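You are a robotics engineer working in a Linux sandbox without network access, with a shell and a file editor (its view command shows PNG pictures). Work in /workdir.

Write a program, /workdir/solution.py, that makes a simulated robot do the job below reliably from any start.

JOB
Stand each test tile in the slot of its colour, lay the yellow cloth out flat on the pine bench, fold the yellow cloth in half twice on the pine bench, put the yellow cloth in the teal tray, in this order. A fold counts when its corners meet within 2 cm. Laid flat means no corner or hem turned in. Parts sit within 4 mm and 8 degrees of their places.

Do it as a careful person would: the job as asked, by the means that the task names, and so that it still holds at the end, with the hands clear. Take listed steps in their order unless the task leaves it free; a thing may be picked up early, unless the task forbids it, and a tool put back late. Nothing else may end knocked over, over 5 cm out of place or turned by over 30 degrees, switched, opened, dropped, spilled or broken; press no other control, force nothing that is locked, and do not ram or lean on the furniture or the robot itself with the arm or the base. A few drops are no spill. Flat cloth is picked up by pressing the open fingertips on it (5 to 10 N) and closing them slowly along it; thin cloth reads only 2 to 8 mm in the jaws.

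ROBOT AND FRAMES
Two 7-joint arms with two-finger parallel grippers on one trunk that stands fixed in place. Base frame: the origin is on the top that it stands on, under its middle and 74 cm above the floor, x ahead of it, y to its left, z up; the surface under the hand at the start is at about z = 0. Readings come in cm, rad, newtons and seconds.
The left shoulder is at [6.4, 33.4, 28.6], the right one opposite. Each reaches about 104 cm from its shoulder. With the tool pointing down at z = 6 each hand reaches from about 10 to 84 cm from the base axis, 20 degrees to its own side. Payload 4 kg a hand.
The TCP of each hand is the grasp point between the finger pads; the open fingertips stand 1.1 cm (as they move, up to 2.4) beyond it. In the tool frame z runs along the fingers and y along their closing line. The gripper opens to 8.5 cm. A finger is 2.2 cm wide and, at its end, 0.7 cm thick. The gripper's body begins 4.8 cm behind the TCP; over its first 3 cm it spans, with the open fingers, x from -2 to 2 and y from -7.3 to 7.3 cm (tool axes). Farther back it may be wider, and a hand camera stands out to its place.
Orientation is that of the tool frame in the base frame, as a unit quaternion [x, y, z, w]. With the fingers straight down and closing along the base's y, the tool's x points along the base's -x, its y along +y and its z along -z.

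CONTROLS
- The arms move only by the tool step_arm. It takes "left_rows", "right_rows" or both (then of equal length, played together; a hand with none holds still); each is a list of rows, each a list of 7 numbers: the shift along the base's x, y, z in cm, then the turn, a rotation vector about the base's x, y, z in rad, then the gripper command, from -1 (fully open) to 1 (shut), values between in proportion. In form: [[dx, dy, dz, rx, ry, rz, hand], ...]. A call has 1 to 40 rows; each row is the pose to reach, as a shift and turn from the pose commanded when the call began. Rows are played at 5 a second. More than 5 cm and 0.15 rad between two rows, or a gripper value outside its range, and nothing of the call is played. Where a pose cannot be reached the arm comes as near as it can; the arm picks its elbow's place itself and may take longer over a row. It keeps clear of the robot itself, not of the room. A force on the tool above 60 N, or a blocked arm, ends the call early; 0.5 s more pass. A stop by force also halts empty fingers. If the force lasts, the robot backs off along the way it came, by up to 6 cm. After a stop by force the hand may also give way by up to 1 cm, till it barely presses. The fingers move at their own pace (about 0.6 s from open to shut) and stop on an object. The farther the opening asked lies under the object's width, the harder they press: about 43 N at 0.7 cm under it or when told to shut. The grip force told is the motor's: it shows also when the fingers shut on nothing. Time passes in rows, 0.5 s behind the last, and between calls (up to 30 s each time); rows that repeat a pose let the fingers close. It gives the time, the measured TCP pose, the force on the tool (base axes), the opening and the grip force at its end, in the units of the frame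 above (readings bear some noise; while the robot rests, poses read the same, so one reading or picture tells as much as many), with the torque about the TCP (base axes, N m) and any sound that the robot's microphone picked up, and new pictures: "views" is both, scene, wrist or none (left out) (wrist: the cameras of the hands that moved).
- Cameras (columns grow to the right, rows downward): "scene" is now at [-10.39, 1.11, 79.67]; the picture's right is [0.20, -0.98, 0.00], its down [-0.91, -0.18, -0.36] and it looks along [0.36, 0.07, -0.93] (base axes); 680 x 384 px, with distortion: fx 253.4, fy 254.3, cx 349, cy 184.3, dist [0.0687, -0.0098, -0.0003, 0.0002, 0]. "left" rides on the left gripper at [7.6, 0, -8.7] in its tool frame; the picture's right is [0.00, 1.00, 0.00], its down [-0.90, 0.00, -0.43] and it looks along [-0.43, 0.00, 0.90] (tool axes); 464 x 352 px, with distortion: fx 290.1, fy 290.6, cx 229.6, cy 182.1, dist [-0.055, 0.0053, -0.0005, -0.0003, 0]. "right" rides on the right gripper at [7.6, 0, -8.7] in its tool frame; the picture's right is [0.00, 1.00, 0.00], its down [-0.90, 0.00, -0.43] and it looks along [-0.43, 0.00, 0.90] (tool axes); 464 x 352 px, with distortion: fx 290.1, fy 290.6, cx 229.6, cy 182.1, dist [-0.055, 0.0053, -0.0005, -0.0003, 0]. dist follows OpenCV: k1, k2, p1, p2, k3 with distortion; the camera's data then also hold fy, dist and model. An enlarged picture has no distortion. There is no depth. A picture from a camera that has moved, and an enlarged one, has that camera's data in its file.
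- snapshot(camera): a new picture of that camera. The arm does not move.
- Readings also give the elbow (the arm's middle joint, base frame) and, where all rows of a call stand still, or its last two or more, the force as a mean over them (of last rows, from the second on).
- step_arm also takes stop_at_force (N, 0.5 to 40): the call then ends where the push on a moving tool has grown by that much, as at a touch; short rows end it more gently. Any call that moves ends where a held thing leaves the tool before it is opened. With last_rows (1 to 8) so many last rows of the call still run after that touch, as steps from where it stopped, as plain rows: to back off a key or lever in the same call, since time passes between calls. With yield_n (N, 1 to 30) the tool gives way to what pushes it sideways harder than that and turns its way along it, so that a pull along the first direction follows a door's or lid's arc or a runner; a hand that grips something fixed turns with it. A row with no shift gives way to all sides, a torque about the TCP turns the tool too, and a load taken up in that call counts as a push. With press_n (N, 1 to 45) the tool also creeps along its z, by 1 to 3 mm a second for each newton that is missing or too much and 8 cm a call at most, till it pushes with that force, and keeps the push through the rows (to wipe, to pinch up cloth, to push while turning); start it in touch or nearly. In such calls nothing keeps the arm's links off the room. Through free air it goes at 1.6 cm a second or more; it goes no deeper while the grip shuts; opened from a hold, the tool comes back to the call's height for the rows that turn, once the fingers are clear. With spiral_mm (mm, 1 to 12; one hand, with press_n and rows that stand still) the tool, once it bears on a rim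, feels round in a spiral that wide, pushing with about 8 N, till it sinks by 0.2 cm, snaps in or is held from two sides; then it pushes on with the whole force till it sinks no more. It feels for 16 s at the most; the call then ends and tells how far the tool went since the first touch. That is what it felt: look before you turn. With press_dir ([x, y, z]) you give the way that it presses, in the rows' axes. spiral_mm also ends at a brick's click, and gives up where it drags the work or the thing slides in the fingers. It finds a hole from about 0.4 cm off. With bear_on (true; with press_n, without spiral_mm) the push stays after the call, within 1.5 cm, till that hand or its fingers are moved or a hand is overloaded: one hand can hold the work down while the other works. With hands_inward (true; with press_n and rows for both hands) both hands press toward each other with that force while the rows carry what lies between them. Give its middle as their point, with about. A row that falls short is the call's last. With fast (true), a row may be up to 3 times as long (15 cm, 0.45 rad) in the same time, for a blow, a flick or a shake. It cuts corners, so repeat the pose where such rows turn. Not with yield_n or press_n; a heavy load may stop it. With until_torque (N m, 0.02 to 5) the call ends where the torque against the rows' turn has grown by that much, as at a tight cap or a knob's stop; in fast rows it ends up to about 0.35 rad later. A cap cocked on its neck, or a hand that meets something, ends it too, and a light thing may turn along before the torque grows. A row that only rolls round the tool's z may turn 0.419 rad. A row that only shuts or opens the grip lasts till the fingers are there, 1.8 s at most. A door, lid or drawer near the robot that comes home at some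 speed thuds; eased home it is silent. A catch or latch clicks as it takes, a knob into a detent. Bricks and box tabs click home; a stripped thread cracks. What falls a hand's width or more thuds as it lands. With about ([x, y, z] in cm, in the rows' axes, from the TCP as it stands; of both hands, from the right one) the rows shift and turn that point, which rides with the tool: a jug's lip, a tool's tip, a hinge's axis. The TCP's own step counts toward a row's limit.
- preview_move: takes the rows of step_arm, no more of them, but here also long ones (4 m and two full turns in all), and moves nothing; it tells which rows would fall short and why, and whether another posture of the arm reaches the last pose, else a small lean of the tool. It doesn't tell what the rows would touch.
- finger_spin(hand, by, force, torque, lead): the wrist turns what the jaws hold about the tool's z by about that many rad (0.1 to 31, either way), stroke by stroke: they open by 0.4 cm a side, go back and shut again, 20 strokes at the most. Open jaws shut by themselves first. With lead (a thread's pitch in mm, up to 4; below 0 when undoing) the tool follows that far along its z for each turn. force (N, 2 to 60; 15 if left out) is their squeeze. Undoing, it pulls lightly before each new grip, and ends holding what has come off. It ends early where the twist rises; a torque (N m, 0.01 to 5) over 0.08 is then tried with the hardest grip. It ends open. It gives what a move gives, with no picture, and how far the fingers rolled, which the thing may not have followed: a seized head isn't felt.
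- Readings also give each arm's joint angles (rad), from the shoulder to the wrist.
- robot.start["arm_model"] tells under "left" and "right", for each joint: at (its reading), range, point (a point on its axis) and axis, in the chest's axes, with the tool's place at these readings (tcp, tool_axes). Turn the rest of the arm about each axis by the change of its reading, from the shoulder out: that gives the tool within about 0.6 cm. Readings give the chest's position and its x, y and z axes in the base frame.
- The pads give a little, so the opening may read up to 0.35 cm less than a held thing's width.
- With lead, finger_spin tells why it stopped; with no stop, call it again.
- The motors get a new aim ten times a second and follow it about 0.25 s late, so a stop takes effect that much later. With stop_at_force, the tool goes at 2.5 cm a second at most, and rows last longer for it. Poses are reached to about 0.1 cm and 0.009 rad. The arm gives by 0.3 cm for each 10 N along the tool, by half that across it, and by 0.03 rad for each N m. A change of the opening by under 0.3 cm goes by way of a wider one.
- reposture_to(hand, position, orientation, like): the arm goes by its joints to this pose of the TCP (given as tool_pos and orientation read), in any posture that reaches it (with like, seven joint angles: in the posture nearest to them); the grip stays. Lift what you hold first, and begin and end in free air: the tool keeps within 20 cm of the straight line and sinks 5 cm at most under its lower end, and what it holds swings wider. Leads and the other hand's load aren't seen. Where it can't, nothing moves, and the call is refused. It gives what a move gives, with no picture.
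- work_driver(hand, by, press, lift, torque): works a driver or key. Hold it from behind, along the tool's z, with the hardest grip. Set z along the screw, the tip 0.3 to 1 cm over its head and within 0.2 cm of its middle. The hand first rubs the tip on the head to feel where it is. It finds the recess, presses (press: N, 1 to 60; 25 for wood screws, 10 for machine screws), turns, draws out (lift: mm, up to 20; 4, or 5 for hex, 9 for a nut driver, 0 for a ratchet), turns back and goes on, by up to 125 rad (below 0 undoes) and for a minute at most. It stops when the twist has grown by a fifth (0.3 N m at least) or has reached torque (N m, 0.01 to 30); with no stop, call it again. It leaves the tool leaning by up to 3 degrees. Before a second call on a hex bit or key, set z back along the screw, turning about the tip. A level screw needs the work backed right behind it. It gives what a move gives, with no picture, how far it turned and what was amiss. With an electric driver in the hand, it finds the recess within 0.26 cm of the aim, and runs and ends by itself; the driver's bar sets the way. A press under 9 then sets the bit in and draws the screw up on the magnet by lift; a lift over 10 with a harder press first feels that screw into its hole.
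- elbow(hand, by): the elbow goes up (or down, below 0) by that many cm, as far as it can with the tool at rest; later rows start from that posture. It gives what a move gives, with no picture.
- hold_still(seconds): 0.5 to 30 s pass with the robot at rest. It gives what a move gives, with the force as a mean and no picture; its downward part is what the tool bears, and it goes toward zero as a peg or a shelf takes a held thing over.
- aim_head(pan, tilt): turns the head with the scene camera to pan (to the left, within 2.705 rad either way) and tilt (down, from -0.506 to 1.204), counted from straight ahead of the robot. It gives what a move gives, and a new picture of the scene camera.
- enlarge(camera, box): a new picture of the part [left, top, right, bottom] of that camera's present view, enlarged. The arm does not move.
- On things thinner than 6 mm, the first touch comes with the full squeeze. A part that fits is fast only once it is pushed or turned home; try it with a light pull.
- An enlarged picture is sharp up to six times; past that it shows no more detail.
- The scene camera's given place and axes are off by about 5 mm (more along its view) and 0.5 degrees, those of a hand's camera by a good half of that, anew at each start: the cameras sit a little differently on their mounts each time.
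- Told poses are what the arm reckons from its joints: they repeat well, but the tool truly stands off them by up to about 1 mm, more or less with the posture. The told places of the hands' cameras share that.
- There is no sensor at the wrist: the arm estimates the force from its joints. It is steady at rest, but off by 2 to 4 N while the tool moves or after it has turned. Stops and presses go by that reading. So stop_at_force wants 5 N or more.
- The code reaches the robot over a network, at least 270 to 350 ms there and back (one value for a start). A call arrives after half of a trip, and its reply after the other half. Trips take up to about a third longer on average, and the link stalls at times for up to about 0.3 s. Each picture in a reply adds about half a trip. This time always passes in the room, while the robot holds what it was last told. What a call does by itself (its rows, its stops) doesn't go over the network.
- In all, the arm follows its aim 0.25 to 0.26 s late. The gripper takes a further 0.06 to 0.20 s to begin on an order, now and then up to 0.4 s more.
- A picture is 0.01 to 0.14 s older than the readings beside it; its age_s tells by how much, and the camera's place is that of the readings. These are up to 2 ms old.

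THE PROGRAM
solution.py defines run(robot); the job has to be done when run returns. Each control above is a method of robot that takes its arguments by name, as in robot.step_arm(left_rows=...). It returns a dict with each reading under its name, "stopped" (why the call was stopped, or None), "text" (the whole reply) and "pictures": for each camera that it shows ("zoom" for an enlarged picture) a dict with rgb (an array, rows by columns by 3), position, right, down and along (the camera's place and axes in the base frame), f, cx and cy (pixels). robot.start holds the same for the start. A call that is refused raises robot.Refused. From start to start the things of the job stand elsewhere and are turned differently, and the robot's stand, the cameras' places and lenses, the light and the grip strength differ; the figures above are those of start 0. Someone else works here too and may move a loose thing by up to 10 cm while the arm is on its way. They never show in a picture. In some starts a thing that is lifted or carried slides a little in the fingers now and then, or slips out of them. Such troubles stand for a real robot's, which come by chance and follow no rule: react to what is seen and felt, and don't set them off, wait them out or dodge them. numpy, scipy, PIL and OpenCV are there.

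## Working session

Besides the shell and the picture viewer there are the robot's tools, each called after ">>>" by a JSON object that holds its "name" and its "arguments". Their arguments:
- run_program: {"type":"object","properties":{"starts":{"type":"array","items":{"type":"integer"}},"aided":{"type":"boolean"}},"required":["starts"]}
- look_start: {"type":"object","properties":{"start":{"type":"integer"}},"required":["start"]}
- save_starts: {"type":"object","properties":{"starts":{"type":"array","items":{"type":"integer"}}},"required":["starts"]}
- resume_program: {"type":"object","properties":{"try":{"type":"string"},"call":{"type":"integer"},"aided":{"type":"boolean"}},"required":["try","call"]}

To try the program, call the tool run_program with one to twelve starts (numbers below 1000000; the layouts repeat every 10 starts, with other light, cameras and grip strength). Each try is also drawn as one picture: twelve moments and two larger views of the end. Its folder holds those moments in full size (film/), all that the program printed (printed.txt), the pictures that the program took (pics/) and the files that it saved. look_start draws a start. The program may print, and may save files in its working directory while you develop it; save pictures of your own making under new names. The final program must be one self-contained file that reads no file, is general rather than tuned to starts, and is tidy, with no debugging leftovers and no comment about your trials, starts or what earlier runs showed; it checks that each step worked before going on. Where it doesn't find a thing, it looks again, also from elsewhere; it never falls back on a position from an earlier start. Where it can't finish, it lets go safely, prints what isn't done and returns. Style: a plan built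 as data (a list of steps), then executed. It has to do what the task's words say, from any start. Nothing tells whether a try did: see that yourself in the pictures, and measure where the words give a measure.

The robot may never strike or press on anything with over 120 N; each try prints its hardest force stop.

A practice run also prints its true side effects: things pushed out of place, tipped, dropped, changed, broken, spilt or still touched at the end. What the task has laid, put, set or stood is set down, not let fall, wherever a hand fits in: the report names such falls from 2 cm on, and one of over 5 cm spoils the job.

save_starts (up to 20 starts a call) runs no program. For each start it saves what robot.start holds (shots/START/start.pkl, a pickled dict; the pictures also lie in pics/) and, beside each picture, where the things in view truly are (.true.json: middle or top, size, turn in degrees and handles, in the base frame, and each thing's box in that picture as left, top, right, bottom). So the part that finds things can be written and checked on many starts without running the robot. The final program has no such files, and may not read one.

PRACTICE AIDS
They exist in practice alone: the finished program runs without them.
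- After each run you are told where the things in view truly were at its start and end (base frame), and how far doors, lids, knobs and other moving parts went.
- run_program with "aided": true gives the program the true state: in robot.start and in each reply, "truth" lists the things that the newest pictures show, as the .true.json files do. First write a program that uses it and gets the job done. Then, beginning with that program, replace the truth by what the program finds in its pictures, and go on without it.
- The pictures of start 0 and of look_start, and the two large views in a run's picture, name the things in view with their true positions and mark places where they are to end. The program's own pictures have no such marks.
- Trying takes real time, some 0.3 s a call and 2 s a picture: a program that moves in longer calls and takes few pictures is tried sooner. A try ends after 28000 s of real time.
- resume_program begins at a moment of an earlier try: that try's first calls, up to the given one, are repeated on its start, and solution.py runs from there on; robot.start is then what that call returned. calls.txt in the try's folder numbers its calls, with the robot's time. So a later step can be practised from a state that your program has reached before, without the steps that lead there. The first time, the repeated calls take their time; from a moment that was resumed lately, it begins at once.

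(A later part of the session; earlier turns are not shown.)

```bash
cd /workdir; cat src/65_fold.py src/70_plan.py
```

```text
# ---------------------------------------------------------------- folding and stowing

FOLD1_WAY, AHEAD = toward(np.radians(50)), np.array([1.0, 0])
PACKET_X, RUNWAY, LAY_LEAN = 27.0, 19.0, 0.6
SCOOP_GAP, SCOOP_DEPTH, SCOOP_Z = 3.0, 2.4, 0.4
FOLD2_GAP, FOLD2_INSET, FOLD_FORCE = 4.4, 2.3, 9
WHOLE, STRIP, PACKET = np.array([SIDE, SIDE]), np.array([SIDE / 2, SIDE]), np.array([SIDE / 2, SIDE / 2])


def release(rig, way):
    """Open the fingers a little and move on, so that the upper one strokes the held ridge down."""
    path = ((0, 0.1, 0.6, 0), (0.1, 0.3, 1.6, 0), (0.2, 0.35, 1.6, 0), (0.5, 0.35, 1.6, 0), (1.3, 0.25, 1.6, 0.1),
            (2.2, 0.1, 1.6, 0.2), (3.2, 0.1, 1.6, 0.3), (4, 0.3, 1.6, 0.3), (4.5, 5, 1.6, 0.3))
    rig.move({hand: [altered(p, xy=p[:2] + way * on, z=p[2] + up, lean=p[4:6] - way * back, gap=gap)
                     for on, up, gap, back in path] for hand, p in rig.aim.items()}, despite_loss=True)


def lay_by_crease(rig, end, way, drop):
    """Lift a held crease until the cloth hangs by drop, then drag it down along way to the poses end.

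    The hems meet the bench at a shallow slope, so that both of them trail. The wrists lean ahead,
    so that both halves leave the fingers straight and come out equally long."""
    def station(back, z):
        lean = LAY_LEAN * unit(way + AHEAD * np.interp(end['right'][0] - way[0] * back, [15, 33], [1, 0]))
        return {hand: altered(p, xy=p[:2] - way * back, z=z, lean=p[4:6] + lean) for hand, p in end.items()}

    held = {hand: rig.aim[hand] for hand in HANDS}
    lifting = [{hand: altered(p, z=drop * 0.7) for hand, p in held.items()}, *swing(held, station(RUNWAY, 0), [drop + 3.5] * 4)]
    laying = [station(RUNWAY - on, z) for on, z in ((0, drop + 0.6), (2.5, drop - 0.2), (7.5, drop - 1.3), (10, drop - 3.5),
                                                    (RUNWAY - 1.5, end['right'][2] + 0.8), (RUNWAY, end['right'][2]))]
    arrived = carry(rig, lifting, step=2.5) and carry(rig, laying, step=1.3) and holds(rig, HANDS)
    release(rig, way)
    return arrived


def turned(grips, turn, middle, z):
    """The shut grips, turned together about their middle and put with it at a new place."""
    centre, matrix = np.mean([p[:2] for p in grips.values()], 0), np.c_[toward(turn), across(toward(turn))]
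    return {hand: altered(p, middle + matrix @ (p[:2] - centre), z, p[3] + turn, matrix @ p[4:6], 0)
            for hand, p in grips.items()}


def first_crease(job, cloth):
    """Grips at the middles of the side hems; the strip is laid aslant, where both arms reach across it."""
    shape, side = Quadrangle(cloth), across(cloth.rectangle()[1])
    ends = {'left': shape.edge(side)[0], 'right': shape.edge(-side)[0]}
    side = unit(ends['left'] - ends['right'])
    grips = {hand: eased(hand, pose(ends[hand] - sign * side * 1.9, 0, heading(side), gap=4.5), side, 0.3)
             for sign, hand in zip((1, -1), HANDS)}
    return grips, -across(side), FOLD1_WAY, job.place + [0, 3]


def second_crease(job, cloth):
    """Grips across the strip; the hand at its open side stands upright to gather both layers."""
    hem, side = Quadrangle(cloth).edge(-FOLD1_WAY)
    grips = {'left': pose(hem + side * (cloth.rectangle()[2].min() - 1.9), 0, heading(side) + PI, side * 0.35, FOLD2_GAP),
             'right': pose(hem + side * FOLD2_INSET, 0, heading(side), gap=FOLD2_GAP)}
    return grips, -across(side), AHEAD, np.array([max(PACKET_X, job.tray_home[0] - 20), job.tray_home[1] + 1])


def expect(cloth, sizes, slack=0.0):
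    if not has_shape(cloth, sizes, slack):
        raise Askew('the cloth does not lie square')
    return cloth


def fold(job, crease, before, after, least):
    """Fold the cloth in half by lifting its middle line and laying it down again.

    With all layers in its jaws, the right hand is open by more than least."""
    for attempt in range(6):
        cloth = expect(job.find('cloth'), before, 0.15)
        grips, axis, way, place = crease(job, cloth)
        if take(job, cloth, grips, 1.0 + 0.2 * attempt, force=FOLD_FORCE, steps=10, least=least):
            ridge = grips['right'][6] / 2
            end = turned(grips, wrap(heading(way) - heading(axis)), place + way * (SIDE / 4 - ridge), 0.7 + least)
            job.last_seen['cloth'] = place
            if not lay_by_crease(job.rig, end, way, SIDE / 2 - ridge):
                raise Askew('the cloth slipped while it was folded')
            return expect(job.find('cloth'), after)
    raise Askew('the fingers do not get hold of the cloth')


def draw_into_tray(rig, goal, way, turn):
    """Raise the held edge, draw the cloth in over the near rim and set it down at the far one."""
    held = {hand: rig.aim[hand] for hand in HANDS}
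    end = turned(held, turn, goal + way * (SIDE / 4 - SCOOP_DEPTH), 1.6)
    stations = [{hand: altered(held[hand] + share * (end[hand] - held[hand]), z=z) for hand in HANDS}
                for share, z in ((0.03, 3.5), (0.12, 6), (0.5, 7), (0.8, 5), (1, 2.6), (1, 1.6))]
    arrived = carry(rig, stations, step=1.3) and holds(rig, HANDS)
    opened = {hand: altered(rig.aim[hand], gap=2.4) for hand in HANDS}
    rig.move({hand: [p, p, p, altered(p, xy=p[:2] + 0.5 * way, z=3), altered(p, xy=p[:2] + 2 * way, z=HOVER_Z)]
              for hand, p in opened.items()})
    return arrived


def stow(job):
    """Take the folded cloth by its last crease and draw it into the tray."""
    for attempt in range(4):
        goal, way, _ = job.find('tray').rectangle()
        cloth = expect(job.find('cloth'), PACKET, 0.3)
        if ((goal - cloth.outline) @ way).min() < TRAY_HALF + FINGER_ROOM - 0.7:
            raise Askew('there is no room for a finger between the cloth and the tray')
        middle, axis, sizes = cloth.rectangle()
        side, crease, half = across(axis), middle + axis * (sizes[0] / 2 - SCOOP_DEPTH + SCOOP_GAP / 2), sizes[1] / 2
        grips = {'left': pose(crease + side * (half - 2), SCOOP_Z + 0.25, heading(side) + PI, side * 0.3 + axis * 0.2, SCOOP_GAP),
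                 'right': pose(crease - side * (half - 2), SCOOP_Z, heading(side), axis * 0.2 - side * 0.05, SCOOP_GAP)}
        if not job.hover(grips, cloth, 1.8 + 0.4 * attempt):
            continue
        if not scoop(job.rig, grips, axis):
            job.let_go(HANDS)
            continue
        job.last_seen['cloth'] = goal
        if not draw_into_tray(job.rig, goal, way, heading(way) - heading(axis)):
            raise Askew('the cloth slipped on its way to the tray')
        cloth = expect(job.find('cloth'), PACKET, 0.5)
        goal, way, _ = Patch(cloth.picture, 'teal', goal, TRAY_RIM_Z).rectangle()
        if np.abs((cloth.outline - goal) @ np.c_[way, across(way)]).max() > TRAY_HALF:
            raise Askew('the cloth does not lie within the tray')
        return
    raise Askew('the fingers do not get hold of the folded cloth')


# ---------------------------------------------------------------- the plan

MAKE_ROOM, SPREAD = 'free the cloth from the tray', 'lay the cloth out flat'
# Each step: what it does, its action and arguments, and the step to go back to if the cloth ends askew.
PLAN = [
    ('find the rest', find_rest, (), None),
    *((f'stand the {colour} tile in its slot', place_tile, (colour,), None) for colour in TILE_COLOURS),
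    (MAKE_ROOM, clear_tray, (), None),
    ('slide the tray aside', make_room, (), None),
    (SPREAD, spread_cloth, (), None),
    ('fold the cloth in half', fold, (first_crease, WHOLE, STRIP, 0.1), SPREAD),
    ('fold the cloth in half again', fold, (second_crease, STRIP, PACKET, 0.255), SPREAD),
    ('slide the tray back', return_tray, (), None),
    ('put the cloth in the tray', stow, (), MAKE_ROOM),
]
MOST_SETBACKS = 5


def withdraw(job):
    """Open the hands and take them up and apart."""
    job.let_go(HANDS)
    job.rig.part()


def run(robot):
    job, names, index, setbacks = Job(robot), [step[0] for step in PLAN], 0, 0
    while index < len(PLAN):
        name, action, arguments, back_to = PLAN[index]
        try:
            action(job, *arguments)
            index += 1
        except (Trouble, robot.Refused) as trouble:
            print(f'Could not {name}: {trouble}.')
            setbacks += 1
            if not isinstance(trouble, Askew) or setbacks > MOST_SETBACKS:
                break
            index = names.index(back_to)
    withdraw(job)
    print('Not done: ' + '; '.join(names[index:]) + '.' if index < len(PLAN) else 'The job is done.')
```

```bash
cd /workdir; cat src/10_motion.py src/50_job.py
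```

```text
"""Stand the test tiles in their slots, then spread, fold and stow the yellow cloth.

Lengths are in cm and angles in rad, in the base frame. A pose is the vector
[x, y, z, yaw, lean x, lean y, opening]: the place of the shut fingertips, the turn of the hand
about the vertical (0 with its camera toward -x), the way the wrist leans from above the
fingertips, and the opening of the fingers.
"""
import itertools

import cv2
import numpy as np
from scipy.ndimage import gaussian_filter1d, map_coordinates
from scipy.optimize import least_squares
from scipy.spatial.distance import cdist
from scipy.spatial.transform import Rotation

PI = np.pi
HANDS = ('left', 'right')
OTHER = {'left': 'right', 'right': 'left'}
OUTWARD = {'left': np.array([0, 1.0]), 'right': np.array([0, -1.0])}
SHOULDER = {'left': np.array([6.4, 33.4, 28.6]), 'right': np.array([6.4, -33.4, 28.6])}
UPPER_ARM, FOREARM, WRIST_TO_TIP, TCP_TO_TIP, OPEN = 42.1, 31.4, 33.4, 2.4, 8.5
DOWN = Rotation.from_quat([0, 1, 0, 0])
TRAVEL_Z, GIVE_PER_NEWTON = 17.0, 0.03
# Balls that fill a hand: x, y, z from the fingertips in the tool's axes, and the radius.
HAND_BALLS = np.array([[0, 0, -2, 2], [0, 5, -8, 2.5], [0, -5, -8, 2.5], [7.6, 0, -11, 3],
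                       [0, 0, -12, 4], [0, 0, -19, 5], [0, 0, -26, 5.2], [0, 0, -33, 5.5]])


class Trouble(Exception):
    """A step cannot be finished."""


class Askew(Trouble):
    """The cloth has lost its shape and has to be spread again."""


# ---------------------------------------------------------------- geometry

def length(v):
    return float(np.linalg.norm(v))


def unit(v):
    return np.asarray(v, float) / (length(v) + 1e-12)


def heading(v):
    return float(np.arctan2(v[1], v[0]))


def toward(angle):
    return np.array([np.cos(angle), np.sin(angle)])


def across(v):
    return np.array([-v[1], v[0]])


def wrap(angle, period=2 * PI):
    return (angle + period / 2) % period - period / 2


def pose(xy, z, yaw=PI, lean=(0, 0), gap=0.0):
    return np.array([xy[0], xy[1], z, yaw, lean[0], lean[1], gap], float)


def altered(p, xy=None, z=None, yaw=None, lean=None, gap=None):
    p = p.copy()
    for where, value in ((slice(0, 2), xy), (2, z), (3, yaw), (slice(4, 6), lean), (6, gap)):
        if value is not None:
            p[where] = value
    return p


def rotation(p):
    return Rotation.from_rotvec([-p[5], p[4], 0]) * Rotation.from_rotvec([0, 0, p[3]]) * DOWN


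def tcp(p):
    return p[:3] - rotation(p).apply([0, 0, TCP_TO_TIP])


def tip_shortfall(gap):
    """How far open fingertips end short of shut ones."""
    return float(np.interp(gap, [0, 2, 3.5, 5, 6.5, 8.5], [0, 0, 0.1, 0.3, 0.6, 1.3]))


def easy_yaw(hand, xy):
    """The yaw at which the last joint is in the middle of its range."""
    return heading(np.asarray(xy)[:2] - SHOULDER[hand][:2]) + PI


def reach_strain(hand, p):
    """Zero where the wrist is well in reach and the elbow does not swing out behind the robot."""
    wrist = p[:3] - rotation(p).apply([0, 0, WRIST_TO_TIP]) - SHOULDER[hand]
    d = length(wrist)
    bend = np.arccos(np.clip((UPPER_ARM ** 2 + d * d - FOREARM ** 2) / (2 * UPPER_ARM * d), -1, 1))
    return max(0, 27 - d) + max(0, d - 70) + 30 * max(0, np.arcsin(wrist[2] / d) + bend - 1.8)


def strain(hand, p):
    return reach_strain(hand, p) + 30 * max(0, abs(p[3] - easy_yaw(hand, p)) - 2.7)


def eased(hand, p, axis=None, most=0.7):
    """The pose with the least extra lean along the axis that brings it into easy reach."""
    if axis is None:
        axis = unit(p[:2] - SHOULDER[hand][:2])
    leans = sorted(np.arange(-most, most + 0.01, 0.05), key=abs)
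    best = p
    for lean in leans:
        if reach_strain(hand, best) == 0:
            break
        best = min(best, altered(p, lean=p[4:6] + axis * lean), key=lambda q: reach_strain(hand, q))
    return best


def upright_posture(hand, p):
    """Rough joint angles for a pose, with the elbow above the line from shoulder to wrist."""
    wrist, mirror = p[:3] - rotation(p).apply([0, 0, WRIST_TO_TIP]) - SHOULDER[hand], -OUTWARD[hand][1]
    return [mirror * heading(wrist), 0.3, 0, 1.6, 0, 1.3, mirror * (p[3] - easy_yaw(hand, p))]


def arm_points(hand, p):
    """Points along the upper arm and forearm, with the elbow up, and along the hand."""
    shoulder, along = SHOULDER[hand], rotation(p).apply([0, 0, 1])
    wrist = p[:3] - WRIST_TO_TIP * along
    d, line = length(wrist - shoulder), unit(wrist - shoulder)
    on = np.clip((UPPER_ARM ** 2 + d * d - FOREARM ** 2) / (2 * d), 0, UPPER_ARM)
    elbow = shoulder + on * line + np.sqrt(UPPER_ARM ** 2 - on ** 2) * unit([0, 0, 1] - line * line[2])
    return (np.vstack([np.linspace(shoulder, elbow, 10), np.linspace(elbow, wrist, 10)]),
            np.linspace(wrist, p[:3] - 10 * along, 8))


def clearance(left, right):
    """The room between the two hands."""
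    balls = [p[:3] + rotation(p).apply(HAND_BALLS[:, :3]) for p in (left, right)]
    return (cdist(*balls) - HAND_BALLS[:, 3, None] - HAND_BALLS[None, :, 3]).min()


def crowding(left, right):
    """Zero where the two hands, and the arms behind them, keep well clear of each other."""
    (arm, hand), (other_arm, other_hand) = arm_points('left', left), arm_points('right', right)
    arms = min(cdist(arm, np.vstack([other_arm, other_hand])).min(), cdist(hand, other_arm).min())
    return 2 * max(0, 0.8 - clearance(left, right)) + max(0, 17.5 - arms)


def look_pose(xy, height, yaw=PI, tilt=0.3):
    """The pose whose camera, at this height, has the spot in the part clear of the fingers."""
    p = pose((0, 0), 0, yaw, toward(yaw) * tilt, OPEN)
    camera, ray = rotation(p).apply([[7.6, 0, -8.7 - TCP_TO_TIP], [-0.26, 0, 0.97]])
    p[:3] = np.array([xy[0], xy[1], 0]) + ray / ray[2] * height - camera
    return p


# ---------------------------------------------------------------- motion

class Rig:
    """The robot, moved by poses."""

    def __init__(self, robot):
        self.robot, self.state, self.aim = robot, dict(robot.start), {}
        self.camera_error = np.zeros(6)
        for hand, sign in (('left', -1), ('right', 1)):
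            yaw = easy_yaw(hand, self.state[hand + '_tool_pos'])
            yaw += sign * self.state[hand + '_joint angles'][6]
            self.aim[hand] = pose((0, 0), 0, yaw, gap=self.gap(hand) if self.gap(hand) > 1 else 0)
            self.aim[hand] = self.measured(hand)

    def gap(self, hand):
        return self.state[hand + '_finger_gap']

    def measured(self, hand):
        turn = Rotation.from_quat(self.state[hand + '_orientation'])
        up, aim = turn.apply([0, 0, -1]), self.aim[hand]
        lean = unit(up[:2]) * np.arccos(np.clip(up[2], -1, 1))
        yaw = (Rotation.from_rotvec([lean[1], -lean[0], 0]) * turn * DOWN.inv()).as_rotvec()[2]
        tip = np.array(self.state[hand + '_tool_pos']) - TCP_TO_TIP * up
        return pose(tip, tip[2], aim[3] + wrap(yaw - aim[3]), lean, aim[6])

    def call(self, control, **arguments):
        reply = getattr(self.robot, control)(**arguments)
        self.state.update({'pictures': {}, **reply})
        return reply

    def rows(self, hand, track):
        back, origin = rotation(self.aim[hand]).inv(), tcp(self.aim[hand])
        return [np.r_[tcp(p) - origin, (rotation(p) * back).as_rotvec(),
                      np.clip(1 - 2 * p[6] / OPEN, -1, 1)].tolist() for p in track]

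    def play(self, tracks, **options):
        """Play one call of poses for each hand; tell whether it ran to its end."""
        rows = {hand + '_rows': self.rows(hand, track) for hand, track in tracks.items()}
        reply = self.call('step_arm', **rows, **options)
        complete = not reply['stopped']
        for hand, track in tracks.items():
            self.aim[hand] = track[-1]
            self.aim[hand] = self.measured(hand)
            miss = self.aim[hand] - track[-1]
            if 'press_n' in options:
                self.aim[hand][2] -= GIVE_PER_NEWTON * options['press_n']
            elif length(miss[:3]) > 1 or length(miss[3:6]) > 0.1:
                complete = False
        return complete

    def press(self, tracks, force, **options):
        """Play the poses while the fingertips bear down, allowing for what the hands read in free air."""
        idle = max(self.state[hand + '_wrist_force'][2] for hand in tracks)
        return self.play(tracks, press_n=force + float(np.clip(idle, -2, 7)), **options)

    def tracks(self, ways, step, turn=0.135):
        ways = {hand: [self.aim[hand], *np.atleast_2d(way)] for hand, way in ways.items()}
        tracks = {hand: [] for hand in ways}
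        for i in range(max(map(len, ways.values())) - 1):
            legs = {hand: (way[min(i, len(way) - 1)], way[min(i + 1, len(way) - 1)])
                    for hand, way in ways.items()}
            count = int(np.ceil(max(max(length(b[:3] - a[:3]) / step, length(b[3:6] - a[3:6]) / turn, 1)
                                    for a, b in legs.values())))
            for hand, (a, b) in legs.items():
                tracks[hand] += [a + (b - a) * (j + 1) / count for j in range(count)]
        return tracks

    def move(self, ways, step=4.4, hold=0, views='none', despite_loss=False, **options):
        """Take the hands together through their poses; tell whether they arrived."""
        tracks = {hand: track + track[-1:] * hold for hand, track in self.tracks(ways, step).items()}
        count = total = len(next(iter(tracks.values())))
        while count > 40 or any(length(p[3:6] - self.aim[hand][3:6]) > 2.9
                                for hand, track in tracks.items() for p in track[:count]):
            count -= 1
        complete = self.play({hand: track[:count] for hand, track in tracks.items()},
                             views=views if count == total else 'none', **options)
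        if despite_loss and 'left the tool' in (self.state['stopped'] or ''):
            count = min(total - 1, 1 + min(range(count), key=lambda i: sum(
                length(track[i][:3] - self.aim[hand][:3]) for hand, track in tracks.items())))
        elif count == total or not complete:
            return complete
        return self.move({hand: track[count:] for hand, track in tracks.items()}, 4.5, 0, views, despite_loss, **options)

    def reaches(self, ways):
        """Whether the arms could follow these poses without falling short or meeting."""
        rows = {hand + '_rows': self.rows(hand, track[:40]) for hand, track in self.tracks(ways, 25, 0.9).items()}
        try:
            return 'short' not in self.call('preview_move', **rows)['text']
        except self.robot.Refused:
            return False

    def travel(self, goals, **options):
        """Go up, over the things on the bench and down to the goals."""
        ways, parting = {}, 4.0 * (crowding(*(altered(self.aim[hand], z=TRAVEL_Z) for hand in HANDS)) > 0)
        for hand, goal in goals.items():
            now = self.aim[hand]
            if length(goal[:2] - now[:2]) < 4 and abs(goal[3] - now[3]) < 0.5:
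                ways[hand] = [now, now, goal]
            else:
                ways[hand] = [altered(now, xy=now[:2] + parting * OUTWARD[hand], z=max(now[2], TRAVEL_Z)),
                              eased(hand, altered(goal, z=TRAVEL_Z)) if goal[2] < TRAVEL_Z else goal, goal]
        if len(ways) > 1:
            staggered = [{hand: [up, over if hand == first else up, over, goal] for hand, (up, over, goal) in ways.items()}
                         for first in HANDS]
            ways = min([ways, *staggered], key=self.closeness)
        return self.move(ways, **options)

    def closeness(self, ways):
        """How crowded the hands get on these ways."""
        tracks = self.tracks(ways, 5, 0.4)
        return round(max(map(crowding, tracks['left'], tracks['right'])), 1)

    def unwind(self, hand, p):
        """Go to a pose in free air by the joints, if the upper arm leans back or has swung aside."""
        joints, like = self.state[hand + '_joint angles'], upright_posture(hand, p)
        if joints[1] < 0.15 or abs(joints[0] - like[0]) > 0.6:
            try:
                self.call('reposture_to', hand=hand, position=tcp(p).tolist(),
                          orientation=rotation(p).as_quat().tolist(), like=like)
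            except self.robot.Refused:
                return
            self.aim[hand] = altered(p, gap=self.aim[hand][6])
            self.aim[hand] = self.measured(hand)

    def part(self):
        """Take the hands away from each other, one after the other."""
        for hand in HANDS:
            now = self.aim[hand]
            away = altered(now, xy=now[:2] + 8 * OUTWARD[hand], z=max(now[2], TRAVEL_Z - 4))
            self.move({hand: eased(hand, away)})

    def picture(self, camera):
        """The picture that came with the last call, or else a new one."""
        if camera not in (self.state.get('pictures') or {}):
            self.call('snapshot', camera=camera)
        picture = dict(self.state['pictures'][camera])
        picture['position'] = np.array(picture['position'], float)
        if camera in HANDS:
            picture['gap'] = self.gap(camera)
        return corrected(picture, self.camera_error) if camera == 'right' else picture

    def look(self, spot, height, yaws=None, also=None):
        """A picture of the spot from the right hand, while the left hand goes to also."""
        now = self.aim['right'][3]
        views = [look_pose(spot, height, yaw, tilt) for yaw in yaws or np.arange(2, 7) * PI / 4
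                 for tilt in np.arange(0.3, -0.35, -0.1)]
        view = min(views, key=lambda p: strain('right', p) + 0.3 * abs(p[3] - now)
                   - 3 * p[4:6] @ toward(p[3]))
        goals = {'right': eased('right', view)}
        if also is not None:
            goals['left'] = also
        if any(length(goal - self.aim[hand]) > 0.4 for hand, goal in goals.items()):
            if not self.travel(goals, hold=2, views='wrist'):
                self.part()
                self.travel(goals, hold=2, views='wrist')
        return self.picture('right')


# ---------------------------------------------------------------- the bench

WORK_X, SURVEY_HEIGHT, HOVER_Z = 41.0, 54, 8.0
TRAY_HALF, TRAY_RIM_Z, LANE, FINGER_ROOM = 9.5, 2.5, 40, 4.0
THINGS = {'cloth': ('yellow', 0.2, 60), 'tray': ('teal', TRAY_RIM_Z, 120)}


class Job:
    """The robot and what it has learnt about the bench."""

    def __init__(self, robot):
        self.rig = Rig(robot)
        scene = self.rig.picture('scene')
        self.last_seen = {thing: glimpse(scene, colour, z) for thing, (colour, z, _) in THINGS.items()}
        self.tile_hints = [spot for colour in ('red', 'green') if (spot := glimpse(scene, colour, REST_Z)) is not None]
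        self.rest = self.tiles_at = self.place = self.tray_home = None
        self.leeway = 0.0  # how much the test for lying flat has been eased

    def aside(self, hand, y):
        """A pose in which the hand leaves the bench round y to the other one."""
        side = OUTWARD[hand][1]
        p = pose([WORK_X + 2, side * max(side * y + 32, 12)], 22, self.rig.aim[hand][3], gap=4)
        easy = easy_yaw(hand, p)
        return eased(hand, altered(p, yaw=np.clip(p[3], easy - 1.6, easy + 1.6)))

    def find(self, thing, yaws=None):
        """Look at a thing from above, and along the bench if it is not where it was last seen."""
        colour, z, least = THINGS[thing]
        spots = [self.last_seen[thing]] * (self.last_seen[thing] is not None)
        spots += [np.array([WORK_X - 5, y]) for y in (-25, 5, -55)]
        for spot in spots:
            for height in (SURVEY_HEIGHT, SURVEY_HEIGHT, SURVEY_HEIGHT + 6):
                spot = np.array([np.clip(spot[0], 34, 46), spot[1]])
                picture = self.rig.look(spot, height, yaws, self.aside('left', spot[1]))
                patch = Patch(picture, colour, spot, z)
                if patch.area < least:
                    break
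                spot = self.last_seen[thing] = patch.middle
                if patch.whole:
                    return patch
        raise Trouble(f'the {thing} is not to be seen')

    def hover(self, grips, patch, slack):
        """Bring the hands over their grips; tell whether the thing still lies as it was seen."""
        goals = {hand: altered(grip, z=HOVER_Z + patch.z) for hand, grip in grips.items()}
        for hand in set(HANDS) - set(grips):
            goals[hand] = self.aside(hand, grips[OTHER[hand]][1])
        self.rig.unwind('right', eased('right', altered(goals['right'], z=TRAVEL_Z + 5)))
        return (self.rig.travel(goals, hold=1, views='wrist')
                and all(patch.unmoved(self.rig.picture(hand), slack) for hand in grips))

    def hindrance(self, p):
        """Zero where a low hand keeps off the things to the left of the free lane and off the tray's rim."""
        if self.place is None:
            return 0.0
        balls, radii = p[:3] + rotation(p).apply(HAND_BALLS[:, :3]), HAND_BALLS[:, 3]
        overhang = (balls[:, 1] + radii - self.place[1] - LANE / 2)[balls[:, 2] - radii < 12].max(initial=0)
        fingers = p[:2] + np.outer([1, -1], across(toward(p[3])) * (p[6] / 2 + 0.5))
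        off_rim = np.abs(np.abs(fingers - self.last_seen['tray']).max(1) - TRAY_HALF).min()
        return 0.3 * overhang + 15 * max(0, 2.2 - off_rim) * (p[2] < TRAY_RIM_Z)

    def let_go(self, hands, gap=4.0):
        aims = {hand: altered(self.rig.aim[hand], gap=max(gap, self.rig.aim[hand][6])) for hand in hands}
        self.rig.move({hand: [p, p, p, altered(p, z=max(p[2], HOVER_Z + 2))] for hand, p in aims.items()},
                      despite_loss=True)


def slide_tray(job, tray, goal):
    """Take the tray by its rim and slide it until its middle is at the goal."""
    rig = job.rig
    for side in (1, 1, -1, -1):
        middle, axis, _ = tray.rectangle()
        if length(goal - middle) < 1:
            return
        grip = pose(middle + side * across(axis) * (TRAY_HALF - 0.2), 1.0, heading(axis) + PI, gap=3.4)
        if job.hover({'right': grip}, tray, 2.0) and rig.move({'right': grip}, step=2.5):
            rig.move({'right': altered(grip, gap=0)}, hold=2)
            if rig.gap('right') > 0.1:
                end = pose(goal + [0, side * (TRAY_HALF - 0.2)], grip[2])
                arrived = rig.move({'right': end}, step=2.2)
                job.last_seen['tray'] = goal + rig.aim['right'][:2] - end[:2]
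                if arrived and rig.gap('right') > 0.1:
                    return job.let_go(['right'], 2.5)
        job.let_go(['right'], 2.5)
        tray = job.find('tray')
    raise Trouble('the tray does not slide')


def make_room(job):
    """Slide the tray to the right until the cloth has room beside it."""
    tray = job.find('tray', [PI])
    home = tray.rectangle()[0]
    others = Patch(tray.picture, 'blue', tray.origin + tray.HALF, 1.0)
    taken = cv2.morphologyEx(np.uint8(others.raw & others.seen), cv2.MORPH_OPEN, disc(4))
    taken[cv2.dilate(tray.mask, disc(12)) > 0] = 0
    taken = others.origin + np.argwhere(taken)[:, ::-1] * others.CELL
    taken = taken[np.abs(taken[:, 0] - WORK_X) < SIDE / 2]
    if job.rest is not None:
        taken = np.vstack([taken, job.rest.footprint(2.5)])
    high = taken[taken[:, 1] > home[1], 1].min(initial=home[1] + LANE - TRAY_HALF)
    low = taken[taken[:, 1] < home[1], 1].max(initial=-np.inf)
    parked = min(home[1], max(high - LANE - TRAY_HALF, low + TRAY_HALF + 1.5))
    job.place, job.tray_home = np.array([WORK_X, (high + parked + TRAY_HALF) / 2]), home
    slide_tray(job, tray, np.array([home[0], parked]))


def return_tray(job):
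    """Slide the tray back to its place, in line with the folded cloth and a finger's room beyond it."""
    packet = job.find('cloth')
    goal = np.array([packet.outline[:, 0].max() + FINGER_ROOM + 1 + TRAY_HALF, packet.middle[1]])
    slide_tray(job, job.find('tray'), np.clip(goal, job.tray_home - [1, 2.5], job.tray_home + [3.3, 2.5]))
```

```bash
cd /workdir; cat src/40_parts.py src/55_tiles.py src/30_shape.py
```

```text
# ---------------------------------------------------------------- the rest and the tiles

TILE_COLOURS = ('green', 'red', 'cream', 'blue')
TILE_WIDTH, TILE_THICKNESS = 6.0, 1.6
BOARD_Z, SLOT_FLOOR_Z, REST_Z = 0.9, 2.1, 3.7
NEAREST_X, BENCH_EDGE_X = 18.0, 57.5
MARKS_APART, SLOT_PITCH, REST_SIZE = 8.25, 4.6, np.array([19.6, 9.6])


def marks_in(picture):
    """The patches that have the size of a slot's colour mark, as (colour, pixel, place)."""
    marks, clear = [], unobstructed(picture)
    for colour in TILE_COLOURS:
        for pixels in blobs(picture, colour, 12):
            points = on_plane(picture, pixels, REST_Z).astype(np.float32)
            narrow, wide = sorted(cv2.minAreaRect(points)[1])
            blur = 2.5 * length(picture['position'] - np.r_[points[0], REST_Z]) / picture['f']
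            if 1.0 - blur < narrow < 1.6 and 2.05 - blur < wide < 2.7 and clear[pixels[:, 1], pixels[:, 0]].all():
                marks.append((colour, project(picture, np.r_[points.mean(0), REST_Z]), points.mean(0)))
    return marks


class Rest:
    """The slotted rest: its middle, the heading of its row of slots and their colours in order."""

    def __init__(self, middle, angle, order):
        self.middle, self.angle, self.order = np.asarray(middle, float), angle, order

    def slot(self, colour):
        return self.middle + toward(self.angle) * SLOT_PITCH * (self.order.index(colour) - 1.5)

    def mark(self, colour, side):
        return self.slot(colour) + across(toward(self.angle)) * side * MARKS_APART / 2

    def footprint(self, margin):
        axis = toward(self.angle)
        signs = np.array(list(itertools.product((1, -1), repeat=2)))
        return self.middle + (signs * (REST_SIZE / 2 + margin)) @ np.array([axis, across(axis)])

    def covers(self, spot, margin):
        axis = toward(self.angle)
        return (np.abs([(spot - self.middle) @ axis, (spot - self.middle) @ across(axis)]) < REST_SIZE / 2 + margin).all()

    def ground(self, spot):
        """The height of what a tile at this spot most likely bears on."""
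        return REST_Z if self.covers(spot, 0) else BOARD_Z

    def matches(self, marks, within):
        return [(colour, side, pixel, place) for colour, pixel, place in marks for side in (1, -1)
                if length(place - self.mark(colour, side)) < within]

    def fitted(self, matches):
        def errors(v):
            rest = Rest(v[:2], v[2], self.order)
            return np.concatenate([rest.mark(colour, side) - place for colour, side, _, place in matches])

        v = least_squares(errors, np.r_[self.middle, self.angle], loss='soft_l1', f_scale=0.05).x
        return Rest(v[:2], v[2], self.order)


def rests_through(picture, marks, order):
    """The rests that pairs of marks allow: of one slot or, on the camera's side, of two slots."""
    for (colour, _, a), (other, _, b) in itertools.permutations(marks, 2):
        if colour == other and abs(length(b - a) - MARKS_APART) < 0.7:
            angle = heading(across(b - a))
            for colours in [order] if order else itertools.permutations(TILE_COLOURS):
                yield Rest((a + b) / 2 - toward(angle) * SLOT_PITCH * (colours.index(colour) - 1.5), angle, colours)
        elif order and abs(length(b - a) - SLOT_PITCH * (order.index(other) - order.index(colour))) < 0.7 and colour != other:
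            row = unit(b - a)
            side = across(row) * np.sign(across(row) @ (picture['position'][:2] - a))
            yield Rest(a - side * MARKS_APART / 2 - row * SLOT_PITCH * (order.index(colour) - 1.5), heading(row), order)


def rest_in(picture, known=None):
    """The rest that most marks in the picture agree on, with those marks; None if too few do."""
    marks, order = marks_in(picture), known and known.order
    rests = [known] * (known is not None) + list(rests_through(picture, marks, order))
    rest, matches = max(((rest, rest.matches(marks, 0.8)) for rest in rests), key=lambda found: len(found[1]), default=(None, []))
    enough = len(matches) >= 3 if known else len({match[0] for match in matches}) == 4
    return (rest.fitted(matches), matches) if enough else None


def camera_error(views, rest):
    """How the camera sits off its told place, from views (picture, matched marks) of one rest."""
    def errors(v):
        found = Rest(v[6:8], v[8], rest.order)
        misses = [project(corrected(picture, v[:6]), [np.r_[found.mark(colour, side), REST_Z] for colour, side, _, _ in matches])
                  - [match[2] for match in matches] for picture, matches in views]
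        return np.r_[np.concatenate(misses).ravel() / 0.6, v[:3] / 0.25, v[3:6] / 0.004]

    fit = least_squares(errors, np.r_[np.zeros(6), rest.middle, rest.angle], loss='soft_l1', x_scale='jac')
    return fit.x[:6] if np.median(np.abs(fit.fun[:-6])) < 1.5 and length(fit.x[:3]) < 1.2 else None


class Tile:
    """A tile as a box: the middle and heading of its top face, that face's height and its depth."""

    def __init__(self, middle, angle, top):
        self.middle, self.angle, self.top, self.misfit = np.asarray(middle, float), angle, top, 0.0
        self.standing = top > TILE_WIDTH - 0.5
        self.depth, self.height = (TILE_THICKNESS, TILE_WIDTH) if self.standing else (TILE_WIDTH, TILE_THICKNESS)

    def points(self, shares, z):
        axis = toward(self.angle)
        xy = self.middle + (np.asarray(shares) * [TILE_WIDTH / 2, self.depth / 2]) @ np.array([axis, across(axis)])
        return np.c_[xy, np.full(len(xy), z)]

    def silhouette(self, picture):
        square = [(1, 1), (1, -1), (-1, -1), (-1, 1)]
        box = np.vstack([self.points(square, z) for z in (self.top, self.top - self.height)])
        pixels = project(picture, box)
        return pixels[cv2.convexHull(pixels.astype(np.float32), returnPoints=False)[:, 0]]


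def fit_tile(picture, pixels, top, ground, marks, sides_show):
    """The box whose top face lies within a patch that lies within its silhouette, and the misfit."""
    mask = np.zeros(picture['rgb'].shape[:2], np.uint8)
    mask[pixels[:, 1], pixels[:, 0]] = 1
    edge = max(cv2.findContours(mask, cv2.RETR_EXTERNAL, cv2.CHAIN_APPROX_NONE)[0], key=len)[:, 0]
    cv2.drawContours(mask, [edge], 0, 1, -1)
    outside = cv2.distanceTransform(np.uint8((mask == 0) & unobstructed(picture)), cv2.DIST_L2, 5)
    for mark in marks:
        clear = np.linalg.norm(on_plane(picture, edge, REST_Z) - mark, axis=1) > 1.6
        edge = edge[clear] if clear.sum() > 20 else edge
    edge = edge[np.linspace(0, len(edge) - 1, 60).astype(int)].astype(float)
    run = np.linspace(-1, 1, 9)
    rim = np.array([(a, b) for a in run for b in run if max(abs(a), abs(b)) == 1])

    def errors(v):
        tile = Tile(v[:2], v[2], top)
        face, hull = project(picture, tile.points(rim, top)), tile.silhouette(picture)
        sides = np.roll(hull, -1, 0) - hull
        normals = np.c_[sides[:, 1], -sides[:, 0]] / (np.linalg.norm(sides, axis=1)[:, None] + 1e-9)
        beyond = ((edge[:, None] - hull) * normals).sum(2).max(1) + 1
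        foot = project(picture, tile.points(rim[::3], max(top - tile.height, ground)))
        bare = [map_coordinates(outside, points.T[::-1], order=1, mode='nearest') for points in (face, foot)]
        return np.r_[bare[0], 0.5 * sides_show * bare[1], np.maximum(beyond, 0)]

    points = on_plane(picture, pixels, top)
    guesses = [np.r_[spot, angle] for angle in np.arange(12) * PI / 12
               for spot in (points.mean(0), on_plane(picture, pixels.mean(0), top * 0.7))]
    guesses.sort(key=lambda v: np.abs(errors(v)).sum())
    fits = [least_squares(errors, v, loss='soft_l1', x_scale=[1, 1, 0.3], max_nfev=25) for v in guesses[:3]]
    fit = min(fits, key=lambda fit: fit.cost)
    scale = length(picture['position'] - np.r_[fit.x[:2], top]) / picture['f']
    return Tile(fit.x[:2], fit.x[2], top), float(np.sqrt(np.mean(fit.fun ** 2)) * scale)


def tile_in(picture, colour, rest, near, within, worst=0.25):
    """The tile of this colour that fits the picture best within a distance of a spot, or None."""
    marks, found = [rest.mark(colour, side) for side in (1, -1)], []
    for pixels in blobs(picture, colour, 60)[:8]:
        points = on_plane(picture, pixels, REST_Z + 1).astype(np.float32)
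        spot = points.mean(0)
        if 4.5 < max(cv2.minAreaRect(points)[1]) < 17 and length(spot - near) < within and NEAREST_X < spot[0] < BENCH_EDGE_X + 2:
            if rest.covers(spot, 0):
                tops = [SLOT_FLOOR_Z + TILE_WIDTH, REST_Z + TILE_WIDTH, REST_Z + TILE_THICKNESS]
            else:
                tops = [BOARD_Z + TILE_WIDTH, TILE_WIDTH, BOARD_Z + TILE_THICKNESS, TILE_THICKNESS]
            for rank, top in enumerate(tops):
                tile, misfit = fit_tile(picture, pixels, top, REST_Z * rest.covers(spot, 0), marks, colour != 'cream')
                tile.misfit = misfit + (0.1 if rest.covers(spot, 0) else 0.025) * min(rank, 1)
                found.append(tile)
                if misfit < 0.05:
                    break
    return min((tile for tile in found if tile.misfit < worst), key=lambda tile: tile.misfit, default=None)


# ---------------------------------------------------------------- placing the tiles

TILE_GRIP_DEPTH, TILE_GAP = 2.6, 3.4
TILE_HANG = TILE_WIDTH - TILE_GRIP_DEPTH


def find_rest(job):
    """Find the rest and, from views of it from three sides, how the right camera sits."""
    rig = job.rig
    for y in [hint[1] + 6 for hint in job.tile_hints[:1]] + [-70, -40, -90, -10]:
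        views, spot = [], np.array([WORK_X, y])
        for yaw, height in ((0, 42), (PI, 36), (PI / 2, 29)):
            picture = rig.look(spot, height, [yaw], job.aside('left', spot[1] + 50))
            found = rest_in(picture, job.rest)
            if found:
                job.rest, spot = found[0], found[0].middle
                views.append((picture, found[1]))
        error = camera_error(views, job.rest) if len(views) > 1 else None
        if error is not None:
            rig.camera_error = error
            job.rest = (rest_in(corrected(views[-1][0], error), job.rest) or [job.rest])[0]
            return
    raise Trouble('the rest with its slots is not to be seen')


def rest_unmoved(job, picture, least):
    return len(job.rest.matches(marks_in(picture), 0.35)) >= least


def tile_yaw(angle):
    """The yaw that closes the fingers across a tile of this heading."""
    return PI / 2 + wrap(angle - PI / 2, PI)


def free_spot(job):
    """The middle of the bare bench between the rest and the tray."""
    edge, tray = job.rest.footprint(1.5)[:, 1].max(), job.last_seen['tray']
    return np.array([WORK_X - 2, edge + (11 if tray is None else np.clip((tray[1] - TRAY_HALF - edge) / 2, 7, 11))])


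def survey_tile(job, colour):
    """Look at the rest and round it until the tile is seen; at last a leaning tile passes as a lying one."""
    tiles_at = job.rest.middle if job.tiles_at is None else job.tiles_at
    for beside, height, turn, worst in ((tiles_at, 38, 0, 0.25), (free_spot(job), 50, 0, 0.25), (tiles_at, 44, PI / 2, 0.25),
                                        (tiles_at, 44, -PI / 2, 0.25), (tiles_at, 50, 0, 0.9)):
        picture = job.rig.look((job.rest.middle + beside) / 2, height + 6 * (job.tiles_at is None),
                               [tile_yaw(job.rest.angle + PI / 2) + turn])
        found = rest_in(picture, job.rest)
        if not found:
            continue
        if len(found[1]) >= 6 or not rest_unmoved(job, picture, 3):
            job.rest = found[0]
        tile = tile_in(picture, colour, job.rest, job.rest.middle, 32, worst)
        if tile:
            return tile if tile.misfit < 0.25 else Tile(tile.middle, tile.angle, job.rest.ground(tile.middle) + TILE_THICKNESS)
    raise Trouble(f'the {colour} tile is not to be seen')


def is_seated(rest, colour, tile):
    return (abs(tile.top - SLOT_FLOOR_Z - TILE_WIDTH) < 0.1 and length(tile.middle - rest.slot(colour)) < 0.5
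            and abs(wrap(tile.angle - rest.angle - PI / 2, PI)) < 0.14)


def holds_tile(rig):
    return abs(rig.gap('right') - TILE_THICKNESS) < 0.45


def pick_tile(job, colour, tile):
    """Look again from just above a standing tile and grip its top; give the grip, or None."""
    rig = job.rig
    above = pose(tile.middle, tile.top + 5, tile_yaw(tile.angle), gap=OPEN)
    if not rig.move({'right': above}, hold=2, views='wrist'):
        return None
    near = tile_in(rig.picture('right'), colour, job.rest, tile.middle, 6)
    if not near or not near.standing or length(near.middle - tile.middle) > 1.5:
        return None
    grip = pose(near.middle, near.top - TILE_GRIP_DEPTH, tile_yaw(near.angle), gap=TILE_GAP)
    rig.move({'right': [altered(grip, z=near.top + z) for z in (4.5, 4, 3, 2, 1)]})
    if rig.move({'right': grip}, step=0.9):
        rig.move({'right': altered(grip, gap=0)}, hold=1)
        if holds_tile(rig):
            return altered(grip, gap=0)
    job.let_go(['right'], TILE_GAP)
    return None


def lower_tile(rig, floor):
    """Lower the held tile until it bears; tell whether it came down to the floor."""
    rig.move({'right': altered(rig.aim['right'], z=floor + TILE_HANG - 0.2)}, step=0.5, stop_at_force=8)
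    return rig.measured('right')[2] < floor + TILE_HANG + 0.5


def seat_tile(job, colour, grip):
    """Carry the held tile over the others and lower it into its slot, or else put it back."""
    rig, rest = job.rig, job.rest
    over = SLOT_FLOOR_Z + TILE_WIDTH + 0.6 + TILE_HANG
    above = pose(rest.slot(colour), REST_Z + 0.7 + TILE_HANG, tile_yaw(rest.angle + PI / 2))
    rig.move({'right': [altered(grip, z=over), altered(grip, z=over + 0.1), altered(above, z=over + 0.1),
                        altered(above, z=over)]}, step=2.2, hold=1, views='wrist')
    if holds_tile(rig):
        if rest_unmoved(job, rig.picture('right'), 2):
            rig.move({'right': above}, step=1.5)
            if lower_tile(rig, SLOT_FLOOR_Z):
                return job.let_go(['right'], 2.6)
        rig.move({'right': [altered(rig.aim['right'], z=over), altered(grip, z=over), altered(grip, z=grip[2] + 1.2)]}, step=2.2)
        lower_tile(rig, grip[2] - TILE_HANG)
    job.let_go(['right'], TILE_GAP)


def shift_by_edges(job, grip, end):
    """Grip a lying tile by two opposite edges and set it down with the hand at end; tell whether it got there."""
    rig, held = job.rig, False
    if rig.travel({'right': altered(grip, z=grip[2] + 5)}):
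        rig.move({'right': grip}, step=0.8, stop_at_force=12)
    if rig.aim['right'][2] < grip[2] + 1:
        rig.move({'right': altered(rig.aim['right'], gap=0)}, hold=3)
        way = [altered(grip, z=12, gap=0), altered(end, z=12), altered(end, z=end[2] + 4)]
        held = rig.gap('right') > 1 and rig.move({'right': way}, step=2.2) and rig.gap('right') > 1
    if held:
        rig.move({'right': altered(end, z=end[2] - 0.2)}, step=0.5, stop_at_force=8)
    job.let_go(['right'], 8)
    return held


def raise_tile(job, colour, tile, attempt):
    """Bring a fallen tile to the bare bench, take it there with the wrist leaning and tip it upright."""
    spot, yaw, lean = free_spot(job), 1.25, PI / 4
    clear_of_row = job.rest.angle + wrap(tile.angle - job.rest.angle, PI / 2) + attempt % 2 * PI / 2
    grip = pose(tile.middle, tile.top - TILE_THICKNESS - 0.2, tile_yaw(clear_of_row), gap=8)
    if shift_by_edges(job, grip, pose(spot, -0.2, yaw)):
        tile = tile_in(job.rig.look(spot, 26, [PI / 2]), colour, job.rest, spot, 8)
        if tile and not tile.standing:
            way = toward(yaw + wrap(tile.angle - yaw, PI / 2))
            shift_by_edges(job, pose(tile.middle + 0.8 * way, 0.7, heading(way), way * lean, 8),
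                           pose(spot, TILE_WIDTH / 2 + 0.8, heading(way), -way * lean))


def place_tile(job, colour):
    falls = itertools.count()
    for _ in range(9):
        tile = survey_tile(job, colour)
        if is_seated(job.rest, colour, tile):
            return
        if job.tiles_at is None:
            job.tiles_at = tile.middle
        if not tile.standing:
            raise_tile(job, colour, tile, next(falls))
        elif (grip := pick_tile(job, colour, tile)) is not None:
            seat_tile(job, colour, grip)
    raise Trouble(f'the {colour} tile does not go into its slot')


# ---------------------------------------------------------------- the cloth's outline

SIDE = 27.6


def stretch(cloth, index, start, end):
    """The outline from start to end, in cm along it from its point of this index."""
    steps = np.arange(start / cloth.CELL, end / cloth.CELL, np.sign(end - start)).astype(int)
    return cloth.outline[(index + steps) % len(cloth.outline)]


def line_through(points):
    """Middle, direction and roughness of a run of points."""
    middle = points.mean(0)
    way = np.linalg.svd(points - middle, full_matrices=False)[2][0]
    return middle, way * np.sign(way @ (points[-1] - points[0])), float(np.std((points - middle) @ across(way)))


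class Landmark:
    """A point of the outline, the lines that leave it, and how like a true corner it looks."""

    def __init__(self, cloth, index):
        self.index, self.at = index % len(cloth.outline), cloth.outline[index % len(cloth.outline)]
        a, self.forward, rough_a = line_through(stretch(cloth, index, 0.8, 5))
        b, self.backward, rough_b = line_through(stretch(cloth, index, -0.8, -5))
        angle = (heading(self.backward) - heading(self.forward)) % (2 * PI)
        if 0.8 < angle < 2.2:
            meeting = a + self.forward * np.linalg.solve(np.c_[self.forward, -self.backward], b - a)[0]
            self.at = meeting if length(meeting - self.at) < 0.9 else self.at
        inside = [self.at + u * self.forward + v * self.backward
                  for u, v in itertools.product(np.arange(0.7, 5, 0.5), repeat=2) if u + v < 6.5]
        square = np.exp(-((angle - PI / 2) / 0.33) ** 2 - (max(rough_a, rough_b) / 0.25) ** 2)
        smooth = np.exp(-(cloth.unevenness(inside) / 0.07) ** 2)
        self.trueness = max(square * (0.55 + 0.45 * smooth), np.interp(angle, [1.1, 2.0], [0.4, 0]))


def corners_of(cloth):
    outline, reach = cloth.outline, int(2 / cloth.CELL)
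    ahead, behind = np.roll(outline, -reach, 0) - outline, outline - np.roll(outline, reach, 0)
    turn = wrap(np.arctan2(ahead[:, 1], ahead[:, 0]) - np.arctan2(behind[:, 1], behind[:, 0]))
    sharpest = np.max([np.roll(turn, shift) for shift in range(-reach, reach + 1)], 0)
    return [Landmark(cloth, index) for index in np.flatnonzero((turn == sharpest) & (turn > 0.5))]


def flank_end(cloth, corner, sign):
    """Where the outline stops running straight on from a corner."""
    flank = stretch(cloth, corner.index, 0, sign * SIDE)
    count = 10
    while count < len(flank) and np.abs((flank[:count] - flank[0]) @ across(unit(flank[count] - flank[0]))).max() < 0.7:
        count += 2
    return Landmark(cloth, corner.index + sign * (count - 10))


def straightness(cloth, start, end):
    """Near one where the outline runs straight from start to end, else near zero."""
    run = (end.index - start.index) % len(cloth.outline) * cloth.CELL
    inward = (stretch(cloth, start.index, 0, run) - start.at) @ across(unit(end.at - start.at))
    return np.exp(-(inward.min() / 2) ** 2 - (inward.max() / 3) ** 2)


def pairs_of(cloth, doubtful):
    """Pairs of places to hold, best first, as (merit, straightness, one, other); a whole hem is best."""
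    corners = corners_of(cloth)
    pairs = list(itertools.combinations(corners, 2))
    pairs += [(corner, flank_end(cloth, corner, sign)) for corner in corners for sign in (1, -1)]
    rated = []
    for a, b in pairs:
        span, trueness = length(b.at - a.at), np.sort([a.trueness, b.trueness])
        if span > 14:
            straight = max(straightness(cloth, a, b), straightness(cloth, b, a))
            hem = straight * np.interp(span, [14, 22, 26, SIDE + 0.8, SIDE + 2], [0.3, 0.55, 1, 1, 0])
            merit = trueness @ [0.6, 1] + hem * (0.3 + trueness[1]) + 0.5 * min(span, 24) / 24
            merit -= 0.25 * sum(length(end.at - spot) < 6 for spot in doubtful for end in (a, b))
            rated.append((merit, straight, a, b))
    return sorted(rated, key=lambda pair: -pair[0])


class Quadrangle:
    """The outline as four straight edges: where they meet, and how far the cloth falls short of that."""

    def __init__(self, cloth):
        outline, angle = cloth.outline, heading(cloth.rectangle()[1])
        ends = np.array([(outline @ toward(angle + PI / 4 + k * PI / 2)).argmax() for k in range(4)])
        runs = np.maximum((np.roll(ends, -1) - ends) % len(outline), 10) * cloth.CELL
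        edges = [line_through(stretch(cloth, end, 0.12 * run, 0.88 * run)) for end, run in zip(ends, runs)]
        self.tips, self.ways = outline[ends], [edge[1] for edge in edges]
        self.corners = np.array([a + u * np.linalg.lstsq(np.c_[u, -v], b - a, rcond=None)[0][0]
                                 for (a, u, _), (b, v, _) in zip(edges[-1:] + edges[:-1], edges)])
        self.sides = np.linalg.norm(self.tips - np.roll(self.tips, 1, 0), axis=1)
        self.lacks = cdist(self.corners, outline).min(1)
        self.bluntness, self.waviness = self.lacks.max(), max(edge[2] for edge in edges)

    def off_square(self):
        """How far the worst tip lies from its place in the whole cloth's square."""
        tips = ((self.tips - self.tips.mean(0)) @ [1, 1j]) * (-1j) ** np.arange(4)
        return np.abs(tips - tips.sum() / abs(tips.sum()) * SIDE / np.sqrt(2)).max()

    def edge(self, way):
        """The middle of the edge that faces this way, and the way inward from it."""
        ends = (self.corners + self.tips) / 2
        k = ((ends + np.roll(ends, 1, 0)) @ way).argmax()
        return (ends[k] + ends[k - 1]) / 2, across(unit(self.tips[k] - self.tips[k - 1]))


def tuck_of(cloth, doubtful):
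    """Where a corner or hem seems turned in, as (place, way outward, depth of the flap); or None."""
    shape, found = Quadrangle(cloth), []
    if shape.waviness < 0.3 and shape.bluntness > (0.9 if cloth.area > 0.945 * SIDE ** 2 else 1.7):
        k = shape.lacks.argmax()
        index = np.linalg.norm(cloth.outline - shape.corners[k], axis=1).argmin()
        middle, way, _ = line_through(stretch(cloth, index, -1.2, 1.2))
        return middle, unit(shape.ways[k - 1] - shape.ways[k] - across(way)), shape.bluntness
    for k, edge in itertools.product(range(4), range(2)):
        along = shape.ways[k] if edge else -across(shape.ways[k - 1])
        local = (cloth.outline - shape.corners[k]) @ np.c_[along, across(along)]
        inside = np.minimum(local, SIDE - local)
        lack = gaussian_filter1d(inside.min(1), 3, mode='wrap')
        index = (lack - 0.04 * inside.max(1)).argmax()
        middle, way, _ = line_through(stretch(cloth, index, -1.8, 1.8))
        fit = (np.exp(-(lack / 0.3) ** 2).sum() - (lack < -0.9).sum()) * cloth.CELL
        if lack[index] > 1.4:
            found.append((fit - 25 * sum(length(middle - spot) < 12 for spot in doubtful), middle, -across(way), lack[index]))
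    fit, *tuck = max(found, key=lambda tuck: tuck[0], default=(0,))
    return tuck if fit > SIDE else None


def lies_flat(cloth, slack):
    shape = Quadrangle(cloth)
    return max(shape.off_square(), shape.bluntness / 0.9, shape.waviness / 0.25, (1 - cloth.area / SIDE ** 2) / 0.03) < 1 + slack


def has_shape(cloth, sizes, slack):
    shape = Quadrangle(cloth)
    spare = np.sort(shape.sides) - np.repeat(sizes, 2)
    return max(spare.max() / 0.5, -spare.min() / 2.3, shape.bluntness / 1.5, shape.waviness / 0.29) < 1 + slack
```

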